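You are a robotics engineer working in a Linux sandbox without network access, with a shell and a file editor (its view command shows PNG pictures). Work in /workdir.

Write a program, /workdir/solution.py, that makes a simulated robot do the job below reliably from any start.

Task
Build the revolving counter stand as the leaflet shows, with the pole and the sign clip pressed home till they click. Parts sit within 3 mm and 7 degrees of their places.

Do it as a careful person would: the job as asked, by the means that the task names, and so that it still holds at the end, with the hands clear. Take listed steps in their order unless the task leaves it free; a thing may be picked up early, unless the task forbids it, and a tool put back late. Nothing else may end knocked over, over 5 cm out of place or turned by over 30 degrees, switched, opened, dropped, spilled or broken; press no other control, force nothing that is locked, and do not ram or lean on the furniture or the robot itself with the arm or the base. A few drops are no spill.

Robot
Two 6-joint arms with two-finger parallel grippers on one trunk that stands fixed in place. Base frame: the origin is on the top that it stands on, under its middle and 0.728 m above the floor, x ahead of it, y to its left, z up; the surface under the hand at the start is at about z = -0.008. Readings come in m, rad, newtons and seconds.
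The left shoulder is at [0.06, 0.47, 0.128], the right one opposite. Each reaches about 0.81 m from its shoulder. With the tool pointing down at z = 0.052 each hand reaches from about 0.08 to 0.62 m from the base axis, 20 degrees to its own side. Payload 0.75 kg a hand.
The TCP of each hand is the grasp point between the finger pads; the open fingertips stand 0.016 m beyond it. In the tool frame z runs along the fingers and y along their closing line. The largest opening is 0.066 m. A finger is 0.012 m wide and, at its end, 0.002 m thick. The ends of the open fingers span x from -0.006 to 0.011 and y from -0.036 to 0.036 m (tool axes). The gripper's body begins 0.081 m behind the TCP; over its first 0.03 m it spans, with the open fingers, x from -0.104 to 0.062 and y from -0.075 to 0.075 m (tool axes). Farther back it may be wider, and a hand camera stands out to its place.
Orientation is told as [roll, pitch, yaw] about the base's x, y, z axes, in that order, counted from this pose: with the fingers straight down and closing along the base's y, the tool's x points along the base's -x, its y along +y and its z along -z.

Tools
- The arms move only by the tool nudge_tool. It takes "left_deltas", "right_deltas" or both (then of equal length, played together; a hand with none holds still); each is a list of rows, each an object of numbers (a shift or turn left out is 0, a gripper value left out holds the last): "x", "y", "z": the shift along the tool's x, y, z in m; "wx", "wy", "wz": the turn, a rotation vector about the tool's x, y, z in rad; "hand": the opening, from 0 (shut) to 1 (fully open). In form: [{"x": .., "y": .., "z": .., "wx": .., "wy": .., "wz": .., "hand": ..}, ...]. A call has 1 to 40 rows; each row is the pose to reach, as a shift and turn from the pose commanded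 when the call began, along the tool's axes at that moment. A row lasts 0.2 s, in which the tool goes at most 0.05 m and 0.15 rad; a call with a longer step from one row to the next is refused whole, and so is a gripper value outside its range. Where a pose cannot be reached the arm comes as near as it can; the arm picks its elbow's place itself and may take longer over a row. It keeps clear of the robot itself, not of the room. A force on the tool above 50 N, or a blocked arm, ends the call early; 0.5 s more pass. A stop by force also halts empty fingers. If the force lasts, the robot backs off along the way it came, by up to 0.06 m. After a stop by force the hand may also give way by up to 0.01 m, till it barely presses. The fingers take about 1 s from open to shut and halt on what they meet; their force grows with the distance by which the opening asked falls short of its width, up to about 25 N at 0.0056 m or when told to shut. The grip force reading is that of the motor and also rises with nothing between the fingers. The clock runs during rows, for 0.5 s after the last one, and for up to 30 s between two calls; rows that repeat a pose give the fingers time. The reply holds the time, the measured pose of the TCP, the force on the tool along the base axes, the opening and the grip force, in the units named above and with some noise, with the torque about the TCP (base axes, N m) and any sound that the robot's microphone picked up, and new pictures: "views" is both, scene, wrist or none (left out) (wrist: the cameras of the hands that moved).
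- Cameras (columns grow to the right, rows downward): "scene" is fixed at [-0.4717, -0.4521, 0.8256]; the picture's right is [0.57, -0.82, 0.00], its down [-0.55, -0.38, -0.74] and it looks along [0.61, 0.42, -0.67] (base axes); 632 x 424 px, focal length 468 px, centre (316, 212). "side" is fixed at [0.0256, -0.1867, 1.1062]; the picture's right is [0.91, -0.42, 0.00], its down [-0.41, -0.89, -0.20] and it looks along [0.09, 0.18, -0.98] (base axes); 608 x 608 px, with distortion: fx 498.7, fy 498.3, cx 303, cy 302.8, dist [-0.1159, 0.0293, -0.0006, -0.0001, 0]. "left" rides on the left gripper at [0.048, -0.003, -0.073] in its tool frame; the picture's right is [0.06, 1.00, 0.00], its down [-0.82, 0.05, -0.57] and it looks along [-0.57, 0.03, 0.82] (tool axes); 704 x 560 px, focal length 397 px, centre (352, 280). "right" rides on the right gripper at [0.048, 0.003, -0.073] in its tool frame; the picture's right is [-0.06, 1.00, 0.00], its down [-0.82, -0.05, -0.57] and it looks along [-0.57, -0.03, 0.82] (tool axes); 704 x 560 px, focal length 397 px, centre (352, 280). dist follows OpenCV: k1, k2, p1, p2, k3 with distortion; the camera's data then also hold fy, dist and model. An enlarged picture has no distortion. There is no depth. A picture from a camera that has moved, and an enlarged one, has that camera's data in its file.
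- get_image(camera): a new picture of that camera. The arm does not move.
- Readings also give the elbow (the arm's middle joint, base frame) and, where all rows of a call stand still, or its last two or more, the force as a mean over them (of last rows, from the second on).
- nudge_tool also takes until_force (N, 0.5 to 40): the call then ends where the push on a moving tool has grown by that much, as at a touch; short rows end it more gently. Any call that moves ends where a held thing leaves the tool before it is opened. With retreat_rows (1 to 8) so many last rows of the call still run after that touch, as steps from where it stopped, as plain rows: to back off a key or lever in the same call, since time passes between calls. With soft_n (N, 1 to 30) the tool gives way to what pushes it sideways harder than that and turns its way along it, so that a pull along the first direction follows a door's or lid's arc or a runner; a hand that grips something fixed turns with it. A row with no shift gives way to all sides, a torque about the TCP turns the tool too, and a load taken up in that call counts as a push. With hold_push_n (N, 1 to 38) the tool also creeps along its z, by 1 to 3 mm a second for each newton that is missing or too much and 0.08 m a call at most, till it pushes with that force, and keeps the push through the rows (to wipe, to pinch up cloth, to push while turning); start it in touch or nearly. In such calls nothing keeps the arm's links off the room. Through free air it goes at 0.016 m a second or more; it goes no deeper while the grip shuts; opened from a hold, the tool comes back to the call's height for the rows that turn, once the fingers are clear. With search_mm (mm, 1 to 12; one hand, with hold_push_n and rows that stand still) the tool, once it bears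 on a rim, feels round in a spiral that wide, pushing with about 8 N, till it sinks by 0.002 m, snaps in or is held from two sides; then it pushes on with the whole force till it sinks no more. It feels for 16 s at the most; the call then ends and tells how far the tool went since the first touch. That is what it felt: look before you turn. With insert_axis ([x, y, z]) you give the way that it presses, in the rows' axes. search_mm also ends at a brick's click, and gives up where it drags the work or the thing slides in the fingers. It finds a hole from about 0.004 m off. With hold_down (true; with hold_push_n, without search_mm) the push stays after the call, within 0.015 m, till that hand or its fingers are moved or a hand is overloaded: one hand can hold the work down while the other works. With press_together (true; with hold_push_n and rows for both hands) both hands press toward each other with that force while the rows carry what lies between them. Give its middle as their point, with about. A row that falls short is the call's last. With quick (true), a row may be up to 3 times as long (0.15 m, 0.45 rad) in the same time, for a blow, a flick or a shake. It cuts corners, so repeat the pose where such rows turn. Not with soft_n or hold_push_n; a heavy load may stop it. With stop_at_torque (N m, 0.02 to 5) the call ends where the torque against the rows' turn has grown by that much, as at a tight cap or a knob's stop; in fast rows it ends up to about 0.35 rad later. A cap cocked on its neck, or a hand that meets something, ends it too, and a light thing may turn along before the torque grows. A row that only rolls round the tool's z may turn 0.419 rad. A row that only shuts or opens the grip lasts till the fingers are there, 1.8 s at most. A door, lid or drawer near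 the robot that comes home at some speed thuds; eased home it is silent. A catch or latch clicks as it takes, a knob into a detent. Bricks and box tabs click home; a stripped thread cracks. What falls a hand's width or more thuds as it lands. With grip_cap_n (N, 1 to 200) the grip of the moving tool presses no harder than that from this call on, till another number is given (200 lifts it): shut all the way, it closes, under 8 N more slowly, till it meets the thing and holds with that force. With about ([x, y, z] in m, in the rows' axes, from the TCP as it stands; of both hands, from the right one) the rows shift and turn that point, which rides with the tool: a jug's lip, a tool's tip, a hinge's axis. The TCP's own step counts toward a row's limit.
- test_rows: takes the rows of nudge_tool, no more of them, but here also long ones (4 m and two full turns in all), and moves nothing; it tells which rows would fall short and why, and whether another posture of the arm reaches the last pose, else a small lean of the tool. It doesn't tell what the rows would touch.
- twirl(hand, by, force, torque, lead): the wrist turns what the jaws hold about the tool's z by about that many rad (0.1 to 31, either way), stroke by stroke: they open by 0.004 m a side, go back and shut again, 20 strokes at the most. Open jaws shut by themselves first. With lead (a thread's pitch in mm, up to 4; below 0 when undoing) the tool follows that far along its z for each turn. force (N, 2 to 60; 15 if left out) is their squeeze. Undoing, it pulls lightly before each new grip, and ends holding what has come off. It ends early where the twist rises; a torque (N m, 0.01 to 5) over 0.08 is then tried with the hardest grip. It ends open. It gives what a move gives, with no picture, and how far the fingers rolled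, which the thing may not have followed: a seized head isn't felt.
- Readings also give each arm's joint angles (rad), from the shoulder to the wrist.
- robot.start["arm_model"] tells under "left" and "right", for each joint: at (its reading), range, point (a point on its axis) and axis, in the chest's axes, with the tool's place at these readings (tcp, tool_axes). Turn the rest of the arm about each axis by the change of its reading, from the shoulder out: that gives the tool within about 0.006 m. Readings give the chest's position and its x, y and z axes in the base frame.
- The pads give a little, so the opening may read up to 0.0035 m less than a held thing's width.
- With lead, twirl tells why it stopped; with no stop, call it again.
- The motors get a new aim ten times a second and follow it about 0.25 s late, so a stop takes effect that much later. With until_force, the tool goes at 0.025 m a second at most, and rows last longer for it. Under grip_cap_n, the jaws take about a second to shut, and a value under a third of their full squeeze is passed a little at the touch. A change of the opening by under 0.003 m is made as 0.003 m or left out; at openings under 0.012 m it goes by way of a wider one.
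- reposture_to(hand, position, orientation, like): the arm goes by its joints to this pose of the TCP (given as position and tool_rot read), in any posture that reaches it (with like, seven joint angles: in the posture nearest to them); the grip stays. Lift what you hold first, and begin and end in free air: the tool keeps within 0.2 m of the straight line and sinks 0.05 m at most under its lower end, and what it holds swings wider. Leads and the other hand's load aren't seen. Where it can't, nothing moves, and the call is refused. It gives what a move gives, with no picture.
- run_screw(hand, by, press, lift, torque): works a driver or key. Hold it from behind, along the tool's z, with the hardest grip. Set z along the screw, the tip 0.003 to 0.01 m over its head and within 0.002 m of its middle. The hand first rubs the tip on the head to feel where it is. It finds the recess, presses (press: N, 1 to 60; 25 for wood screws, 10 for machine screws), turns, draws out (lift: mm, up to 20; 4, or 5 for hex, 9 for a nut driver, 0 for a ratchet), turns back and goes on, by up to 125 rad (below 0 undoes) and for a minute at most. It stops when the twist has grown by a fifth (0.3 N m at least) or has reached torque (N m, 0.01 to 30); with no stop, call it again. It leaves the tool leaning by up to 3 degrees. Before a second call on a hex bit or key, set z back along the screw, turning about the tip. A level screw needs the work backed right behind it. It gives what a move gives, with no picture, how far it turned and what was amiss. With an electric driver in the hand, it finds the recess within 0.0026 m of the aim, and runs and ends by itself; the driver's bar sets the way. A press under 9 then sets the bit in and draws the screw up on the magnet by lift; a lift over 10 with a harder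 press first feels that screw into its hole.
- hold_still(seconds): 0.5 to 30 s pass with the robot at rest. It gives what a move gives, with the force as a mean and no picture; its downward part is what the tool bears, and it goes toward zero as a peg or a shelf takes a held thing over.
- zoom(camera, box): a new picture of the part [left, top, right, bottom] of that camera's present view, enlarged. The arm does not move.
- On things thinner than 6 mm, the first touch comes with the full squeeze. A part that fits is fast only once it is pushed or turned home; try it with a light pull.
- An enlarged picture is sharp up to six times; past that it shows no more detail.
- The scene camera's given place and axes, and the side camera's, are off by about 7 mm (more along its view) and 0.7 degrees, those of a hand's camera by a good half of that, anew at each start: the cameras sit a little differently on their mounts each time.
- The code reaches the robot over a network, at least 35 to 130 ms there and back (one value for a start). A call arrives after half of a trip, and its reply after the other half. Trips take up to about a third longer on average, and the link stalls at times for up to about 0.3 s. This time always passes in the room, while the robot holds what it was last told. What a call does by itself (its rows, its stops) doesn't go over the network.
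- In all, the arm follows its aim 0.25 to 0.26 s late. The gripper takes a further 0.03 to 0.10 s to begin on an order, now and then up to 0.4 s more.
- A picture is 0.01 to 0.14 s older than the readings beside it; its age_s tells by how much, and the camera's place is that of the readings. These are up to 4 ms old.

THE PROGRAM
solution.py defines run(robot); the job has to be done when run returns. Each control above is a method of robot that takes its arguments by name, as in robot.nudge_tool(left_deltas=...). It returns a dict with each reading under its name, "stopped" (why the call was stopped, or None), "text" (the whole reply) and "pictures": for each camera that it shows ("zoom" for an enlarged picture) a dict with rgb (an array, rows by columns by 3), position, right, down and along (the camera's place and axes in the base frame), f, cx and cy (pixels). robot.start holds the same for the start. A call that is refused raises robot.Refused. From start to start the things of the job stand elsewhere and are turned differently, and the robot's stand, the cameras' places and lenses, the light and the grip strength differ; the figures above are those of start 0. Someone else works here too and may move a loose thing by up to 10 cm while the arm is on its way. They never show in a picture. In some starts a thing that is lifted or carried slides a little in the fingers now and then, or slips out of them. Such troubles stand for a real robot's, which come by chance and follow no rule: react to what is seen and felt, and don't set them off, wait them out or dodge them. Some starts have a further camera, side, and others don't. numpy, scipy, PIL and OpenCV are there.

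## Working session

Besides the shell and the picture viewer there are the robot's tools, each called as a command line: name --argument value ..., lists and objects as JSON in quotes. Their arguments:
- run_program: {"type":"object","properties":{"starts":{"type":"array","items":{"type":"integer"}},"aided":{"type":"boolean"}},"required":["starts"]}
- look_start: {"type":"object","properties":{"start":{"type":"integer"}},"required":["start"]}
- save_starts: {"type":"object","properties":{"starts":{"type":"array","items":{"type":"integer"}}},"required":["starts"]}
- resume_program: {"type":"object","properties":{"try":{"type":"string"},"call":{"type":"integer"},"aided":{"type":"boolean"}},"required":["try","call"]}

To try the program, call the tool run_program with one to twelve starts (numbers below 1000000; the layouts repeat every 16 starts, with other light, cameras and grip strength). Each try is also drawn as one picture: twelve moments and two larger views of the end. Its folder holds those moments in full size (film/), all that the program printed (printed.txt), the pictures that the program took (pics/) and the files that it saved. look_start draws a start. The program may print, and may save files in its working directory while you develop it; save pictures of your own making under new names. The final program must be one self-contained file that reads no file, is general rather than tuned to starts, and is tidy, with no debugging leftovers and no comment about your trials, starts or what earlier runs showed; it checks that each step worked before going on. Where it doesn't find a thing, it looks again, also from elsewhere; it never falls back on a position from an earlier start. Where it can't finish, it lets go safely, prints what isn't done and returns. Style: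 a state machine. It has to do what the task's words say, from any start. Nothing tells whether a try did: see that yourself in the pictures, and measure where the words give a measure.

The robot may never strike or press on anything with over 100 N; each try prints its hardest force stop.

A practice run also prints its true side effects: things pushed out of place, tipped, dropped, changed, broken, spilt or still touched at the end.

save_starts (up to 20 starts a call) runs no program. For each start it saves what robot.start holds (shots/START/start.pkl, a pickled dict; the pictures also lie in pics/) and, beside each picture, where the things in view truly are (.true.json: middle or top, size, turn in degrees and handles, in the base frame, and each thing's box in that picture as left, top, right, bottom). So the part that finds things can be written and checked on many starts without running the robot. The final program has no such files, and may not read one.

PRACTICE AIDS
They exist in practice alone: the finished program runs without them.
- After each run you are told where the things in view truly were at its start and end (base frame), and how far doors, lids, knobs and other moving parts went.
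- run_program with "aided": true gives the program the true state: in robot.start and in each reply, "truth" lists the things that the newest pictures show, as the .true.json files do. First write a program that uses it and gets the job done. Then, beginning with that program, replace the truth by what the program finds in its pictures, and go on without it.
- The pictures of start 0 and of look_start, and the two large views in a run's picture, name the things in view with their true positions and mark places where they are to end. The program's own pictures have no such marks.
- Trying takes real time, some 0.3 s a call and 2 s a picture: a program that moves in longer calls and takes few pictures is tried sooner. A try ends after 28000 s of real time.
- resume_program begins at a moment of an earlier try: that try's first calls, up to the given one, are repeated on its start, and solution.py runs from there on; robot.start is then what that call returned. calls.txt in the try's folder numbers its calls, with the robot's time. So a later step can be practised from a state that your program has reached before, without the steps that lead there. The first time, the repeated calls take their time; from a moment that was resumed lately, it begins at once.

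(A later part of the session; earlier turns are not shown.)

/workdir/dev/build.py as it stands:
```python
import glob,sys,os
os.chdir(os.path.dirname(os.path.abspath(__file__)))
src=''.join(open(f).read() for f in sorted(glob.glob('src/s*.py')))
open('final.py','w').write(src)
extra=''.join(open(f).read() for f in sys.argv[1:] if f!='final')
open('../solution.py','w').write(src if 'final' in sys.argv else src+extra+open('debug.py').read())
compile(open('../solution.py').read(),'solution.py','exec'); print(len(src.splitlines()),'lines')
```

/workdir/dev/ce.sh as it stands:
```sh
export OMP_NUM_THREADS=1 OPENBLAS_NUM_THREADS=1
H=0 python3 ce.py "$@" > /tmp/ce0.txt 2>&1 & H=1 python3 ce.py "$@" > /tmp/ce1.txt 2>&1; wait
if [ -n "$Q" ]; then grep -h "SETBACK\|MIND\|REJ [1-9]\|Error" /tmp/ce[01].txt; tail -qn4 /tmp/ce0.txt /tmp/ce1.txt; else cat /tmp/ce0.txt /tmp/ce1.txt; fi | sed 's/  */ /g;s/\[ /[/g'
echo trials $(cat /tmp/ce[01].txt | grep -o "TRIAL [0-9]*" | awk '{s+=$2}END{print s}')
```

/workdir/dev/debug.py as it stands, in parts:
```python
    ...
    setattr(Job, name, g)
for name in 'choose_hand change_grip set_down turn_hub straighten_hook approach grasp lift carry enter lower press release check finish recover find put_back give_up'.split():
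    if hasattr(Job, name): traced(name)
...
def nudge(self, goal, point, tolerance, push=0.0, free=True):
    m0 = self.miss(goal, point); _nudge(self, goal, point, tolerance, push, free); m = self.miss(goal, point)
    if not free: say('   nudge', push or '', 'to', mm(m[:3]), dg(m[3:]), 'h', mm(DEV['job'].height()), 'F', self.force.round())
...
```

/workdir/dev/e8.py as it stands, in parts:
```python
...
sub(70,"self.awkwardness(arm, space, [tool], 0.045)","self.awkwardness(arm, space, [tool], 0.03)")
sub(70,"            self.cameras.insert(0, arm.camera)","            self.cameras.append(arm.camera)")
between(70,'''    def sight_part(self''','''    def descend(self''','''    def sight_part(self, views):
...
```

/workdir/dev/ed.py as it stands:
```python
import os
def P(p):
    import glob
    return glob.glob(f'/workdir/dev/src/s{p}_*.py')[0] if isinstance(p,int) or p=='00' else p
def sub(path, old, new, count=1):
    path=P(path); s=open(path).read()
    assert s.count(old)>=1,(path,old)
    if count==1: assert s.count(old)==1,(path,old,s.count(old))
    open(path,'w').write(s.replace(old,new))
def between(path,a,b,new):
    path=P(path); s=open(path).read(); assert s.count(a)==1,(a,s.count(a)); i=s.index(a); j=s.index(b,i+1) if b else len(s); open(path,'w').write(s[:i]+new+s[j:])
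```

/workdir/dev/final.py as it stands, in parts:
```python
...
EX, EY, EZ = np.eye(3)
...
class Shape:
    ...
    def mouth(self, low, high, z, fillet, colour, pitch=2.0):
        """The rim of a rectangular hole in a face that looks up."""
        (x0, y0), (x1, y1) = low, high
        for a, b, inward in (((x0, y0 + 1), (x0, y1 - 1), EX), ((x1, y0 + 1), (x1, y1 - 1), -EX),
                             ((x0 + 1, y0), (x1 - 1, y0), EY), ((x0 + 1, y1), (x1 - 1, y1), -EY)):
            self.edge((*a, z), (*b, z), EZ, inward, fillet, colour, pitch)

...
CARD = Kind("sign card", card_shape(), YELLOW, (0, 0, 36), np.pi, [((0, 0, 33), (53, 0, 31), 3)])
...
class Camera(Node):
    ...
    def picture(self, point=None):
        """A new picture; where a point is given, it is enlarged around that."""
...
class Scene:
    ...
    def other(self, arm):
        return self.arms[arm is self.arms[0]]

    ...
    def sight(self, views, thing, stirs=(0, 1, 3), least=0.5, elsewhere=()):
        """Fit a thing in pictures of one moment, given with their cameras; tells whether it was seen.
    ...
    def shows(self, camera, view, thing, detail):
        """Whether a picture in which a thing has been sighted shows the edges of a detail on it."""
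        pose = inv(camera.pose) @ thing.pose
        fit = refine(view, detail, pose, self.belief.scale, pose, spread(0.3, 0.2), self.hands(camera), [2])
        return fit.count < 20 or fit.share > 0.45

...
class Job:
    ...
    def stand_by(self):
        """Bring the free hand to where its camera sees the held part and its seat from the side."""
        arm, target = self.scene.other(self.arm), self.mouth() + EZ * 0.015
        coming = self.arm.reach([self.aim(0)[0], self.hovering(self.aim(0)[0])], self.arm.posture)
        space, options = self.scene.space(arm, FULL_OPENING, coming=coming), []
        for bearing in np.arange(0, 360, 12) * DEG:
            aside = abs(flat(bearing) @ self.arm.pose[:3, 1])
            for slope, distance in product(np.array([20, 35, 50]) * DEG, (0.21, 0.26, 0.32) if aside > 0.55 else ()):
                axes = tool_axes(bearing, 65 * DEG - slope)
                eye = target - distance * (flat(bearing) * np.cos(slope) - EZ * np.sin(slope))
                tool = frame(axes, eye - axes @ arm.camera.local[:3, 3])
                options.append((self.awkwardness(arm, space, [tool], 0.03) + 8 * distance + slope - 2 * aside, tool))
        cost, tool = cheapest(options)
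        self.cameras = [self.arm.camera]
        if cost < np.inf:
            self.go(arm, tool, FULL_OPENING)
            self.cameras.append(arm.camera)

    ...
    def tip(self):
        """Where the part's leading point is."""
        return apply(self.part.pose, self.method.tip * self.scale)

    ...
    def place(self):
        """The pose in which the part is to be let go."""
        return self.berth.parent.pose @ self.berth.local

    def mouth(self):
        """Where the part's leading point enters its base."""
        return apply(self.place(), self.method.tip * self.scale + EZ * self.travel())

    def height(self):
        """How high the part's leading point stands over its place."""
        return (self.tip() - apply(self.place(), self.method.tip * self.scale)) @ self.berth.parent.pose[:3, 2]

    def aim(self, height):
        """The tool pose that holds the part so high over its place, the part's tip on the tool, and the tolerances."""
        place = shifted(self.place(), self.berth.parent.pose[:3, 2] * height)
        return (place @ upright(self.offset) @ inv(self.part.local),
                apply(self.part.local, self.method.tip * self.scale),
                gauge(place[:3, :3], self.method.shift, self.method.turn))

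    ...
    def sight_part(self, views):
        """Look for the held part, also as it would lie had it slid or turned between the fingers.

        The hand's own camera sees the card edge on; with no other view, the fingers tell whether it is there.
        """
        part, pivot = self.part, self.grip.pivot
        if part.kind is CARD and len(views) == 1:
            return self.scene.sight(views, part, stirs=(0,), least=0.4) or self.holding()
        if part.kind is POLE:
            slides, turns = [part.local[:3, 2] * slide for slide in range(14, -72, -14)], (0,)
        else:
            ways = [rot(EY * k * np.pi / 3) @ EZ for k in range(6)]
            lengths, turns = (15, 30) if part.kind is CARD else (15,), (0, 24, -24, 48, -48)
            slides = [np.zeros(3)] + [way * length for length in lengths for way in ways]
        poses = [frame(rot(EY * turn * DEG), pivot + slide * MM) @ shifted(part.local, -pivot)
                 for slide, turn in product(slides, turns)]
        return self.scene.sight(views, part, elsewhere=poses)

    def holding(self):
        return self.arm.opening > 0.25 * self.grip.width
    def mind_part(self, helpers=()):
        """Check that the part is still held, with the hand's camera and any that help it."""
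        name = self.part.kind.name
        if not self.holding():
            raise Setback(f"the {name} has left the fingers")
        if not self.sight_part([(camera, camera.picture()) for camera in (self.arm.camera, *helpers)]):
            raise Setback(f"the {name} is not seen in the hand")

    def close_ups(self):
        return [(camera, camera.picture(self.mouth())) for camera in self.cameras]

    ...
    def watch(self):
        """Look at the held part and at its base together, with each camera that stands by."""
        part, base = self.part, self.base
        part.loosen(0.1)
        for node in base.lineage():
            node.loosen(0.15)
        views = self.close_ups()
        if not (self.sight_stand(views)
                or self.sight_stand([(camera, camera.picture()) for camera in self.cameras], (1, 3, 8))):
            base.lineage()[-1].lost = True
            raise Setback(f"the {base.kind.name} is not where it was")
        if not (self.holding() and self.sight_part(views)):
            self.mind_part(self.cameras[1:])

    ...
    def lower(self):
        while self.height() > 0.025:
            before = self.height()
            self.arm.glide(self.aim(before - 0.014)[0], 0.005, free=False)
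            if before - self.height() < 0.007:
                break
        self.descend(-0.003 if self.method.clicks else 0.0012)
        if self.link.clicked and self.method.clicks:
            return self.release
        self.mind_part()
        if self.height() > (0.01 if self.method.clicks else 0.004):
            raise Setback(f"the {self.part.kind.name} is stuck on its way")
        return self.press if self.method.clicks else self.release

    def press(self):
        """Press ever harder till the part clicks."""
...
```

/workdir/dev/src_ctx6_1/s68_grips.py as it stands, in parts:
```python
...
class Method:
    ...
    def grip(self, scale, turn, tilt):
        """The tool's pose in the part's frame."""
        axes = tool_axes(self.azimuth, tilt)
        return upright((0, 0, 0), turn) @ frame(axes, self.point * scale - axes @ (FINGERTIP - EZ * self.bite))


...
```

View /workdir/dev/m.png

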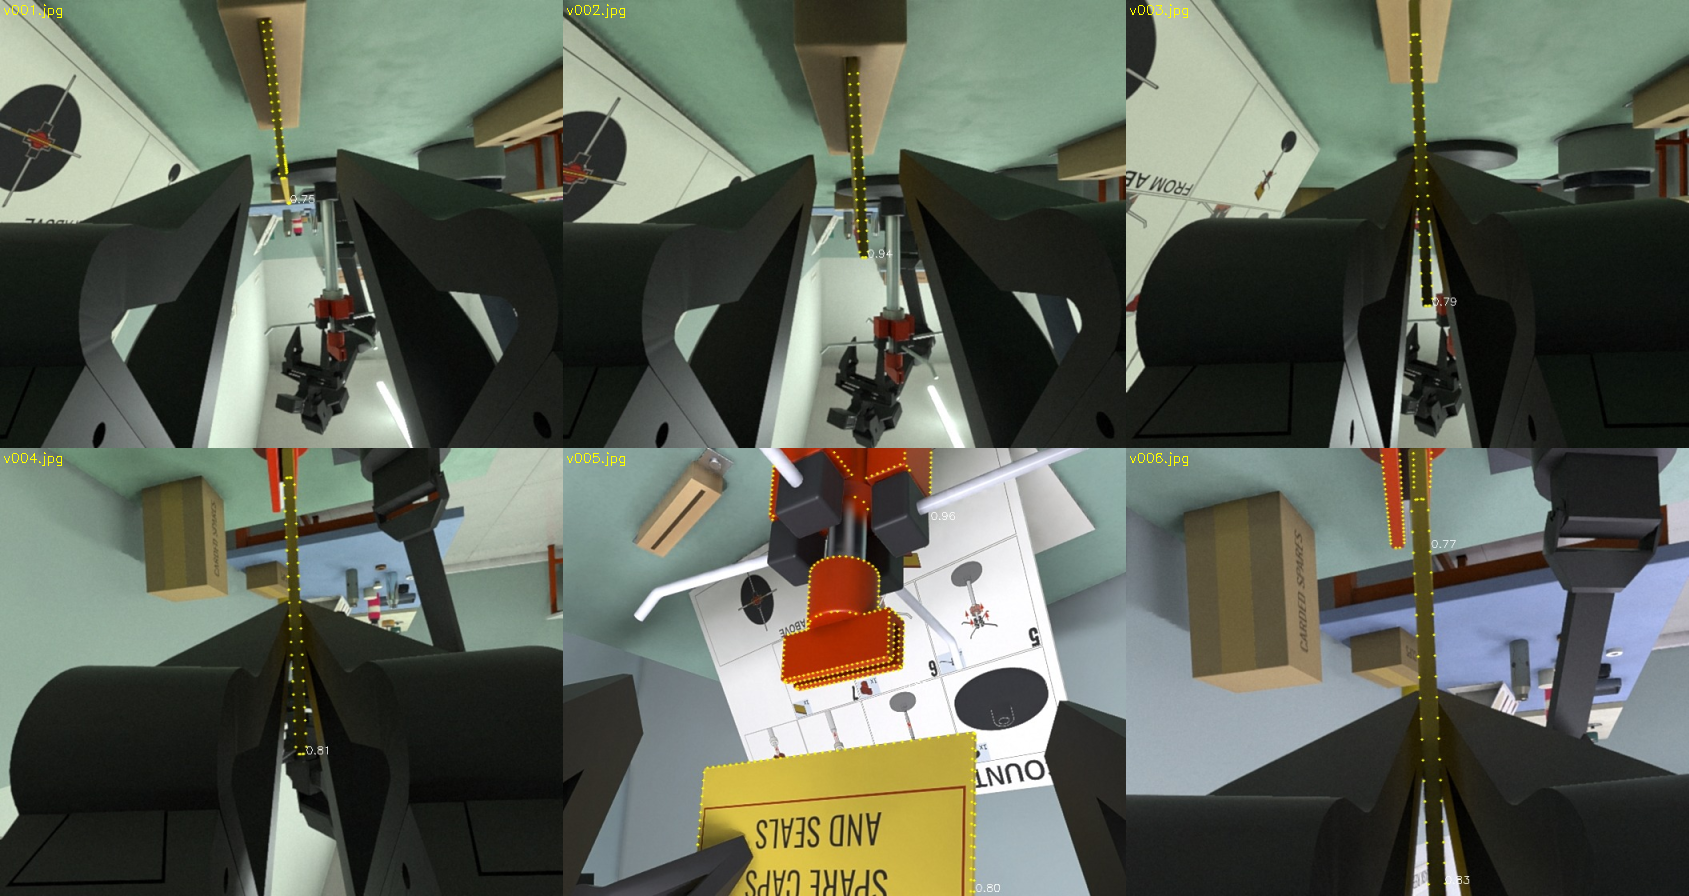

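```bash
cd /workdir/dev && python3 - <<'EOF'
from ed import *
sub(70, '''        The hand's own camera sees the card edge on; with no other view, the fingers tell whether it is there.
        """
        part, pivot = self.part, self.grip.pivot
        if part.kind is CARD and len(views) == 1:
            return self.scene.sight(views, part, stirs=(0,), least=0.4) or self.holding()
''', '''        The last view is the hand's own. It shows the card edge on, so it only adds to what another view has found.
        """
        part, pivot = self.part, self.grip.pivot
        if part.kind is CARD and len(views) == 1:
            return self.holding()
''')
sub(70, '''        return self.scene.sight(views, part, elsewhere=poses)

    def holding''', '''        seen = self.scene.sight(views[:-1] if part.kind is CARD else views, part, elsewhere=poses)
        if seen and part.kind is CARD:
            self.scene.sight(views[-1:], part, stirs=(0,))
        return seen

    def holding''')
sub(70, '''for camera in (self.arm.camera, *helpers)]''', '''for camera in (*helpers, self.arm.camera)]''')
sub(70, '''            self.mind_part(self.cameras[1:])''', '''            self.mind_part(self.cameras[:-1])''')
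sub(70, '''            self.cameras.append(arm.camera)''', '''            self.cameras.insert(0, arm.camera)''')
sub(70, '''self.scene.other(self.arm), self.mouth() + EZ * 0.015''', '''self.scene.other(self.arm), self.focus() + EZ * 0.015''')
sub(70, '''camera.picture(self.mouth())''', '''camera.picture(self.focus())''')
sub(70, '''    def height(self):
''', '''    def focus(self):
        """Where the cameras look: at the mouth, or so far above it that the whole card shows."""
        return self.mouth() + EZ * (0.025 if self.part.kind is CARD else 0)

    def height(self):
''')
EOF
python3 build.py; Q=1 REV=1 bash ce.sh 038 039; for k in hook "sign clip"; do echo "== $k"; K="$k" Q=1 bash ce.sh 039;  K="$k" Q=1 REV=1 bash ce.sh 039; done
```

```text
2224 lines
039_start131 w[-0.4 0.1 -0.1] w[1. 0.2 0.5] SETBACK the sign card does not sit right C[0.5 -0.2 0. ] | r2.4 r0.8 l1.2 r0.7 l1.1 r0.4 l2.2 r0.5 | TRIAL 0 REJ 0
038_start133 w[-0.2 -0.3 -0.2] w[0.6 -0.5 -0.7] w[0.3 0.1 -0.5] SETBACK the sign card does not sit right C[0.3 -0.2 -0.4] | r2.7 r1.0 l1.0 r1.0 l1.0 r0.6 l1.3 r0.3 l2.2 r1.5 | TRIAL 1 REJ 0
watch mean [0.12 -0.27 -0.48] sd [0.43 0.47 0.63] max [1. 1.4 1.4]
check mean [0.13 -0.16 -0.14] sd [0.42 0.27 0.35] max [1.1 0.5 0.7]
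l share 0.76 min 0.60 surprise rms 1.59
r share 0.82 min 0.65 surprise rms 1.47
watch mean [0.05 -0.18 -0.61] sd [0.48 0.41 0.4 ] max [1.1 0.9 1.4]
check mean [-0.03 -0.19 -0.12] sd [0.36 0.4 0.38] max [0.7 0.7 0.6]
l share 0.76 min 0.63 surprise rms 1.32
r share 0.84 min 0.70 surprise rms 1.45
trials 6
== hook
watch mean [0.49 -0.58 0.69] sd [0.53 0.65 0.42] max [1.4 1.4 1.4]
check mean [0.03 -0.56 0.38] sd [0.51 0.56 0.47] max [0.9 1.4 0.8]
l share 0.80 min 0.71 surprise rms 2.32
r share 0.85 min 0.64 surprise rms 1.49
watch mean [0.29 -0.27 0.57] sd [0.54 0.5 0.4 ] max [1.2 0.9 1.3]
check mean [0.16 -0.55 0.17] sd [0.6 0.41 0.3 ] max [1.2 1.2 0.7]
l share 0.81 min 0.74 surprise rms 2.09
r share 0.84 min 0.73 surprise rms 1.31
trials 9
watch mean [0.47 -0.59 0.64] sd [0.51 0.66 0.4 ] max [1.3 1.4 1.4]
check mean [0.05 -0.55 0.4 ] sd [0.53 0.53 0.47] max [0.9 1.4 0.7]
l share 0.80 min 0.71 surprise rms 2.10
r share 0.85 min 0.66 surprise rms 1.51
watch mean [0.28 -0.29 0.54] sd [0.52 0.5 0.39] max [1.1 0.9 1.3]
check mean [0.15 -0.53 0.15] sd [0.6 0.38 0.33] max [1.2 1.1 0.7]
l share 0.81 min 0.74 surprise rms 1.77
r share 0.84 min 0.72 surprise rms 1.33
trials 11
== sign clip
039_start131 w[0.5 -0. -1.3] w[0.3 -0.3 -1.4] SETBACK the sign clip has not clicked C[1.1 0.3 -1.5] | r2.0 r1.8 r0.8 r0.6 r0.5 l1.6 r0.3 l0.9 r0.3 r0.7 l0.6 | TRIAL 0 REJ 0
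039_start137 w[-1.2 -1.2 -1.4] w[-0.5 -0.1 -1.5] SETBACK the sign clip has not clicked C[-0. -0.5 -1. ] | r1.5 r1.4 r0.9 r0.9 r0.4 l1.4 r0.4 l1.6 r0.5 r1.1 l1.4 | TRIAL 0 REJ 0
039_start139 w[-1.3 -0.3 -1.2] w[-0.6 -0.4 -0.6] SETBACK the sign clip has not clicked C[-0.3 -0.4 -1. ] | r2.4 r1.5 r1.6 r0.8 r0.9 l2.4 r3.9 l1.8 r0.6 l1.5 | TRIAL 1 REJ 0
039_start141 w[-1. -1.3 -0.1] w[-0.9 -1.1 0.1] SETBACK the sign clip has not clicked C[-0.3 -0.7 -0.6] | r2.2 r1.4 r1.3 r0.8 r0.9 l1.3 r0.5 l1.2 r0.8 r0.8 l1.2 | TRIAL 0 REJ 0
039_start143 w[0.4 -0.1 0.1] w[0.3 0.1 -0. ] SETBACK the sign clip has not clicked C[-0.3 -0.2 -0.9] | r3.2 r1.9 r1.0 r0.6 r0.7 l0.7 r0.2 l0.5 r0.8 l1.0 | TRIAL 0 REJ 0
039_start145 w[1.1 -1.1 -2.3] w[0.6 -1.2 -2.2] SETBACK the sign clip has not clicked C[0.4 -1.3 -2.2] | r2.8 r1.5 r1.0 r1.0 r0.6 l0.8 r0.2 l0.5 r0.5 l1.0 | TRIAL 1 REJ 0
039_start136 w[-0.5 -0.7 -0.7] w[-0.1 -0.6 -0.2] SETBACK the sign clip has not clicked C[0.2 -0.4 -0.8] | r1.7 r2.0 r1.0 r1.8 r0.4 l1.4 r0.9 l1.3 r1.0 l0.9 | TRIAL 1 REJ 0
039_start138 w[-0.3 -0.4 -1.3] w[-0.1 -0.9 -0.8] SETBACK the sign clip has not clicked C[-0.2 -0.1 -1. ] | r0.5 r0.7 r0.6 r0.7 r0.5 l1.0 r0.3 l0.9 r0.8 l1.4 | TRIAL 0 REJ 0
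039_start140 w[0.1 -0.9 -2.6] w[0.6 -1.5 -2. ] SETBACK the sign clip has not clicked C[0.1 -0.5 -2. ] | r1.3 r0.8 r1.0 r0.5 r0.6 l1.0 r0.4 l3.1 r0.1 r0.8 l1.4 | TRIAL 0 REJ 0
039_start142 w[-1.4 -1.1 -1.3] w[-0.4 -0.8 -1.3] SETBACK the sign clip has not clicked C[0.1 -0.7 -1.2] | r2.2 r1.2 r0.9 r0.4 r0.6 l0.9 r0.5 l0.7 r0.9 r1.0 l1.2 | TRIAL 0 REJ 0
039_start144 w[-0.3 -1.3 -0.8] w[-0.2 -1. -1.5] SETBACK the sign clip has not clicked C[-0.1 -0.4 -1.3] | r1.2 r0.9 r0.7 r0.4 r0.4 l1.3 r0.6 l0.7 r0.8 l1.3 | TRIAL 0 REJ 0
039_start147 w[-0.2 -0.1 -1.5] w[0.8 -0.4 -1.7] SETBACK the sign clip has not clicked C[-0.2 0.1 -1.5] | r2.0 r1.6 r1.0 r0.6 r0.9 l1.4 r0.6 l1.0 r0.5 r1.0 l1.9 | TRIAL 0 REJ 0
watch mean [-0.18 -0.59 -0.98] sd [0.79 0.52 0.82] max [1.3 1.3 2.3]
check mean [0.1 -0.48 -1.19] sd [0.48 0.5 0.51] max [1.1 1.3 2.2]
l share 0.90 min 0.86 surprise rms 1.28
r share 0.85 min 0.74 surprise rms 1.37
watch mean [-0.18 -0.8 -1.31] sd [0.52 0.38 0.61] max [1.4 1.5 2.6]
check mean [-0.02 -0.32 -1.3 ] sd [0.16 0.26 0.38] max [0.2 0.7 2. ]
l share 0.91 min 0.82 surprise rms 1.37
r share 0.85 min 0.77 surprise rms 0.99
trials 3
039_start131 w[0.5 -0. -1.3] w[0.3 -0.3 -1.4] SETBACK the sign clip has not clicked C[1.1 0.3 -1.5] | r2.0 r1.8 r0.8 r0.6 l1.7 r0.6 l0.8 r0.5 r0.3 l0.4 r1.0 | TRIAL 0 REJ 0
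039_start137 w[-1.1 -1.2 -1.4] w[-0.4 -0. -1.4] SETBACK the sign clip has not clicked C[0.2 -0.6 -0.9] | r1.5 r1.4 r0.9 r0.9 l1.4 r0.6 l1.6 r0.4 r0.5 l0.8 r1.8 | TRIAL 0 REJ 0
039_start139 w[-1.2 -0.4 -1.2] w[-0.6 -0.4 -0.6] SETBACK the sign clip has not clicked C[-0. -0.4 -0.9] | r2.4 r1.5 r1.6 r0.8 l2.3 r0.9 l4.2 r1.0 l0.8 r0.8 | TRIAL 1 REJ 0
039_start141 w[-1.2 -1.4 -0.1] w[-1. -1.1 0.1] SETBACK the sign clip has not clicked C[-0.2 -0.7 -0.6] | r2.2 r1.4 r1.3 r0.8 l1.3 r0.8 l1.2 r0.5 r0.8 l1.6 r1.4 | TRIAL 0 REJ 0
039_start143 w[0.4 -0.1 0.1] w[0.3 0.1 -0. ] SETBACK the sign clip has not clicked C[-0.3 -0.2 -0.9] | r3.2 r1.9 r1.0 r0.6 l0.8 r0.5 l0.5 r0.2 l1.0 r1.5 | TRIAL 0 REJ 0
039_start145 w[1.1 -1.1 -2.3] w[0.6 -1.2 -2.2] SETBACK the sign clip has not clicked C[0.4 -1.3 -2.2] | r2.8 r1.5 r1.0 r1.0 l0.9 r0.6 l0.5 r0.2 l1.0 r0.9 | TRIAL 1 REJ 0
039_start136 w[-0.6 -0.7 -0.6] w[-0. -0.5 -0.2] SETBACK the sign clip has not clicked C[0.2 -0.3 -0.8] | r1.7 r2.0 r1.0 r1.8 l1.4 r0.8 l1.1 r1.0 l1.3 r0.6 | TRIAL 1 REJ 0
039_start138 w[-0.3 -0.4 -1.3] w[-0.1 -0.9 -0.8] SETBACK the sign clip has not clicked C[-0.2 -0.1 -1. ] | r0.5 r0.7 r0.6 r0.7 l1.1 r0.6 l0.8 r0.4 l1.2 r1.6 | TRIAL 0 REJ 0
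039_start140 w[0.1 -0.9 -2.6] w[0.6 -1.2 -1.9] SETBACK the sign clip has not clicked C[0.1 -0.5 -2. ] | r1.3 r0.8 r1.0 r0.5 l1.0 r0.5 l3.0 r0.3 r0.1 l1.9 r2.2 | TRIAL 0 REJ 0
039_start142 w[-1.4 -1.2 -1.3] w[-0.4 -0.9 -1.3] SETBACK the sign clip has not clicked C[0.1 -0.7 -1.2] | r2.2 r1.2 r0.9 r0.4 l0.9 r0.7 l0.7 r0.6 r0.8 l1.1 r1.8 | TRIAL 0 REJ 0
039_start144 w[-0.5 -1.2 -0.8] w[-0.2 -1. -1.5] SETBACK the sign clip has not clicked C[0.1 -0.3 -1.2] | r1.2 r0.9 r0.7 r0.4 l1.3 r0.6 l0.7 r0.6 l0.8 r1.3 | TRIAL 0 REJ 0
039_start147 w[-0.2 -0.1 -1.5] w[0.8 -0.4 -1.7] SETBACK the sign clip has not clicked C[-0.3 0. -1.5] | r2.0 r1.6 r1.0 r0.6 l1.5 r0.9 l1.1 r0.6 r0.5 l1.1 r2.3 | TRIAL 0 REJ 0
watch mean [-0.18 -0.6 -0.97] sd [0.8 0.53 0.81] max [1.2 1.4 2.3]
check mean [0.19 -0.48 -1.16] sd [0.44 0.49 0.53] max [1.1 1.3 2.2]
l share 0.90 min 0.86 surprise rms 1.53
r share 0.85 min 0.74 surprise rms 1.31
watch mean [-0.18 -0.78 -1.29] sd [0.53 0.34 0.61] max [1.4 1.2 2.6]
check mean [-0.01 -0.3 -1.28] sd [0.18 0.25 0.38] max [0.3 0.7 2. ]
l share 0.91 min 0.82 surprise rms 1.33
r share 0.85 min 0.77 surprise rms 1.14
trials 3
```

```bash
cd /workdir/dev && python3 - <<'EOF'
from ed import *
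sub(70, '''        return self.press if self.method.clicks else self.release

''', '''        return self.press if self.method.clicks else self.centre_card if self.part.kind is CARD else self.release

    def centre_card(self):
        """Slide the card along the slot to its middle."""
        for _ in range(4):
            if abs((self.tip() - self.mouth()) @ self.place()[:3, 0]) > 0.0006:
                self.arm.nudge(*self.aim(0.0008), free=False)
        return self.release

''')
EOF
sed -i "s/enter lower press/enter lower centre_card press/" debug.py; python3 build.py; cat plan.py | head -60; time python3 plan.py 0 2>&1 | tail -20 | cut -c1-220
```

```text
2231 lines
"""plan.py [jitter] : dry-run the planner on the true layouts"""
import os,pickle,json,glob,sys,time,numpy as np
np.set_printoptions(precision=2,suppress=True,linewidth=200)
exec(open('final.py').read())
def truth(n):
    T={}
    for f in glob.glob(f'/workdir/shots/{n}/**/*.true.json',recursive=True):
        for e in json.load(open(f))['things']: T[(e['name'],tuple(e['centre']))]=e
    return list(T.values())
def teleport(self,corners,opening=None,**k):
    self.motors=np.array(corners[-1]); self.opening=self.opening if opening is None else opening
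Arm.travel=teleport
Scene.sight_fingers=lambda *a:None
def world(n,rng,jit):
    class R: start=pickle.load(open(f'/workdir/shots/{n}/start.pkl','rb'))
    job=Job(R); sc=job.scene; T=truth(n); g=lambda name:[e for e in T if e['name']==name]
    s=sc.belief.scale=g('stand pole')[0]['size'][2]/0.25 if not jit else rng.uniform(.92,1.075)
    d=np.r_[rng.uniform(-1,1,2)*jit,0]; z=g('cast stand foot')[0]['foot_top_z'][0]+rng.uniform(-1,1)*jit*0.7; sc.table.local[2,3]=z
    def add(kind,e,dx=0):
        lie,w=RESTS[kind]; lie=UPSIDE_DOWN if kind is HUB and os.environ.get("FLIP") else lie; yaw=e['yaw']*DEG
        pose=upright(np.r_[e['centre'][:2],z]+d-flat(yaw)*dx*s,yaw)@frame(lie[:3,:3],lie[:3,3]*s)
        t=Node(sc.belief,kind,*sc.resting(pose,kind)); sc.things.append(t)
        if kind in HOLDERS: sc.holders[t]=upright(t.pose[:3,3],yaw)
        return t
    add(FOOT,g('cast stand foot')[0]); b=add(BLOCK,g('stand pole')[0]); add(RING,g('bearing ring')[0]); add(HUB,g('hook hub')[0])
    for e in g('display hook'): add(HOOK,e,0.0423)
    add(CLIP,g('sign clip')[0]); add(CARD,g('sign card')[0])
    sc.things.append(Node(sc.belief,POLE,b,upright(EZ*5*MM),spread(1,1)))
    e=g('leaflet')[0]; nrm=flat(e['yaw']*DEG+np.pi/2); t=e['centre']-nrm*e['size'][1]/2+d; size=e['size'][0]/LEAFLET_WIDTH
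    board=upright((t[0],t[1],z),heading(nrm))@frame(rot(EY*LEAFLET_LEAN)); half=np.array([0.1,LEAFLET_WIDTH*size/2+0.01,LEAFLET_LENGTH*size/2+0.005])
    sc.leaflet=[lump(board,half*[1,0,1],half,0.004)]
    for a in sc.arms: a.motors=a.reach([job.overview(a,0.2,50,0,0)])[0]
    return job
def tilt_of(grip): return round(float(np.degrees(np.arccos(-grip[2,2]))))
def dry(job):
    out=[]; n=0
    while len(job.fitted)<int(os.environ.get("N",9)):
        n+=1
        if n>40: raise Setback('LOOP')
        try:
            job.choose(); st=job.choose_hand()
            if st!=job.turn_hub: job.tried.append(job.grip); job.go(job.arm,job.hovering(job.part.pose@job.grip.pose),job.grip.opening)
        except Setback as e:
            job.setbacks+=1; out.append('SETB'+str(e)[:2])
            if job.setbacks>=PATIENCE: raise
            continue
        if st==job.turn_hub:
            space=job.scene.space(job.arm,0.0,job.hooks())
            c,h,t=cheapest([(job.awkwardness(job.arm,space,job.pushing(h,t))+2*t,h,t) for h,t in product(job.hooks(),np.array([20,32,42,52])*DEG)])
            if len(job.hooks())==1 or c==np.inf: out.append('turn%d%s'%(round(t/DEG),'!!' if c==np.inf else ''))
            job.go(job.arm,job.pushing(h,t)[0],0.0)
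            job.base.local=stepped(job.base.local,np.r_[0,0,0,EZ*job.hub_turn()]); continue
        arm,part,g=job.arm,job.part,job.grip; c=job.choose_grip(arm,job.grips(arm),part.pose)[0]
        neg=arm.motors[4]<0
        arm.motors=arm.reach([part.pose@g.pose],arm.motors)[0]; arm.opening=g.width; job.hold()
        arm.motors=arm.reach([shifted(arm.pose,EZ*k*0.01) for k in range(1,6)],arm.motors)[-1]
        (cost,job.berth),job.offset=job.choose_seat(arm,part.local,g.opening),np.zeros(3)
        out.append('%s:%s%d%s%s(%.0f)'%(part.kind.name.split()[-1][:2],arm.side[0],tilt_of(g.pose),'-' if neg else '','W' if g.cost>=8 else '',c))
        if cost>DETOUR and part.kind in (RING,HUB,CLIP):
            t=time.time(); job.change_grip(); job.go(arm,job.aim(0.04)[0]); out[-1]+='STAGE%s%.0fs'%(job.place()[:2,3].round(2),time.time()-t)
0 po:l3(1) ri:l22(2) hu:l22(5) ho:r32(4) turn20 ho:r32(4) ho:r32(5) ho:r32(5) cl:r40(4) ca:r48(4)  2s
1 po:l3(1) ri:l22(2) hu:l22(4) ho:r32(4) turn32 ho:r32(5) ho:r32(5) ho:r32(5) cl:r55-(5) ca:r48(4)  3s
2 po:l3(1) ri:l22(2) hu:l22(4) ho:r32(4) turn32 ho:r32(4) ho:r32(4) ho:r32(5) cl:r55-(6) ca:r48(5)  2s
3 po:l3(1) ri:l12(3) hu:l22(4) ho:r40(5) turn42 ho:r40(5) ho:r40(5) ho:r40(5) cl:r55-(5) ca:r55(4)  3s
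4 po:l3(1) ri:l22(2) hu:l22(4) ho:r32(4) turn20 ho:r32(4) ho:r32(4) ho:r32(5) cl:r55-(5) ca:r48(4)  2s
5 po:l3(1) ri:l22(2) hu:l22(4) ho:r32(4) turn20 ho:r32(4) ho:r32(4) ho:r32(5) cl:r40(3) ca:r30(5)  2s
6 po:l3(1) ri:l22(2) hu:l22(4) ho:r32(4) turn32 ho:r32(4) ho:r32(5) ho:r32(5) cl:r48(5) ca:r55(4)  3s
7 po:l3(1) ri:l22(2) hu:l22(3) ho:r32(4) turn32 ho:r32(4) ho:r32(4) ho:r32(5) cl:l40(3) ca:r30(5)  3s
8 po:l10(2) ri:l22(2) hu:l22(3) ho:r32(4) turn20 ho:r32(4) ho:r32(5) ho:r32(5) cl:r32(6) ca:r55(4)  3s
9 po:l3(1) ri:l22(2) hu:l22(4) ho:r32(4) turn32 ho:r32(4) ho:r32(4) ho:r32(5) cl:r24(13)STAGE[ 0.22 -0.08]2s cl:r40(3) ca:r55(4)  5s
10 po:l10(2) ri:l22(2) hu:l22(4) ho:r32(4) turn20 ho:r32(4) ho:r32(5) ho:r24(6) cl:r32(4) ca:r30(5)  2s
11 po:l3(1) ri:l22(3) hu:l22(3) ho:r32(4) turn32 ho:r32(4) ho:r32(4) ho:r32(5) cl:r32(7) ca:r55(4)  3s
12 po:l3(1) ri:l22(2) hu:l22(2) ho:r32(4) turn32 ho:r32(4) ho:r32(4) ho:r32(4) cl:r40(6) ca:r40(5)  3s
13 po:l3(1) ri:l22(2) hu:l22(7) ho:r32(4) turn20 ho:r32(4) ho:r32(5) ho:r32(5) cl:r40(3) ca:r30(5)  2s
14 po:l3(1) ri:l22(2) hu:l22(6) ho:r32(4) turn32 ho:r32(4) ho:r32(4) ho:r32(5) cl:r40(5) ca:r55(5)  2s
15 po:l3(1) ri:l22(2) hu:l22(3) ho:r32(4) turn32 ho:r32(4) ho:r32(4) ho:r32(5) cl:r55-(6) ca:r48(4)  3s
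real	0m43.664s
user	0m43.764s
sys	0m0.076s
```

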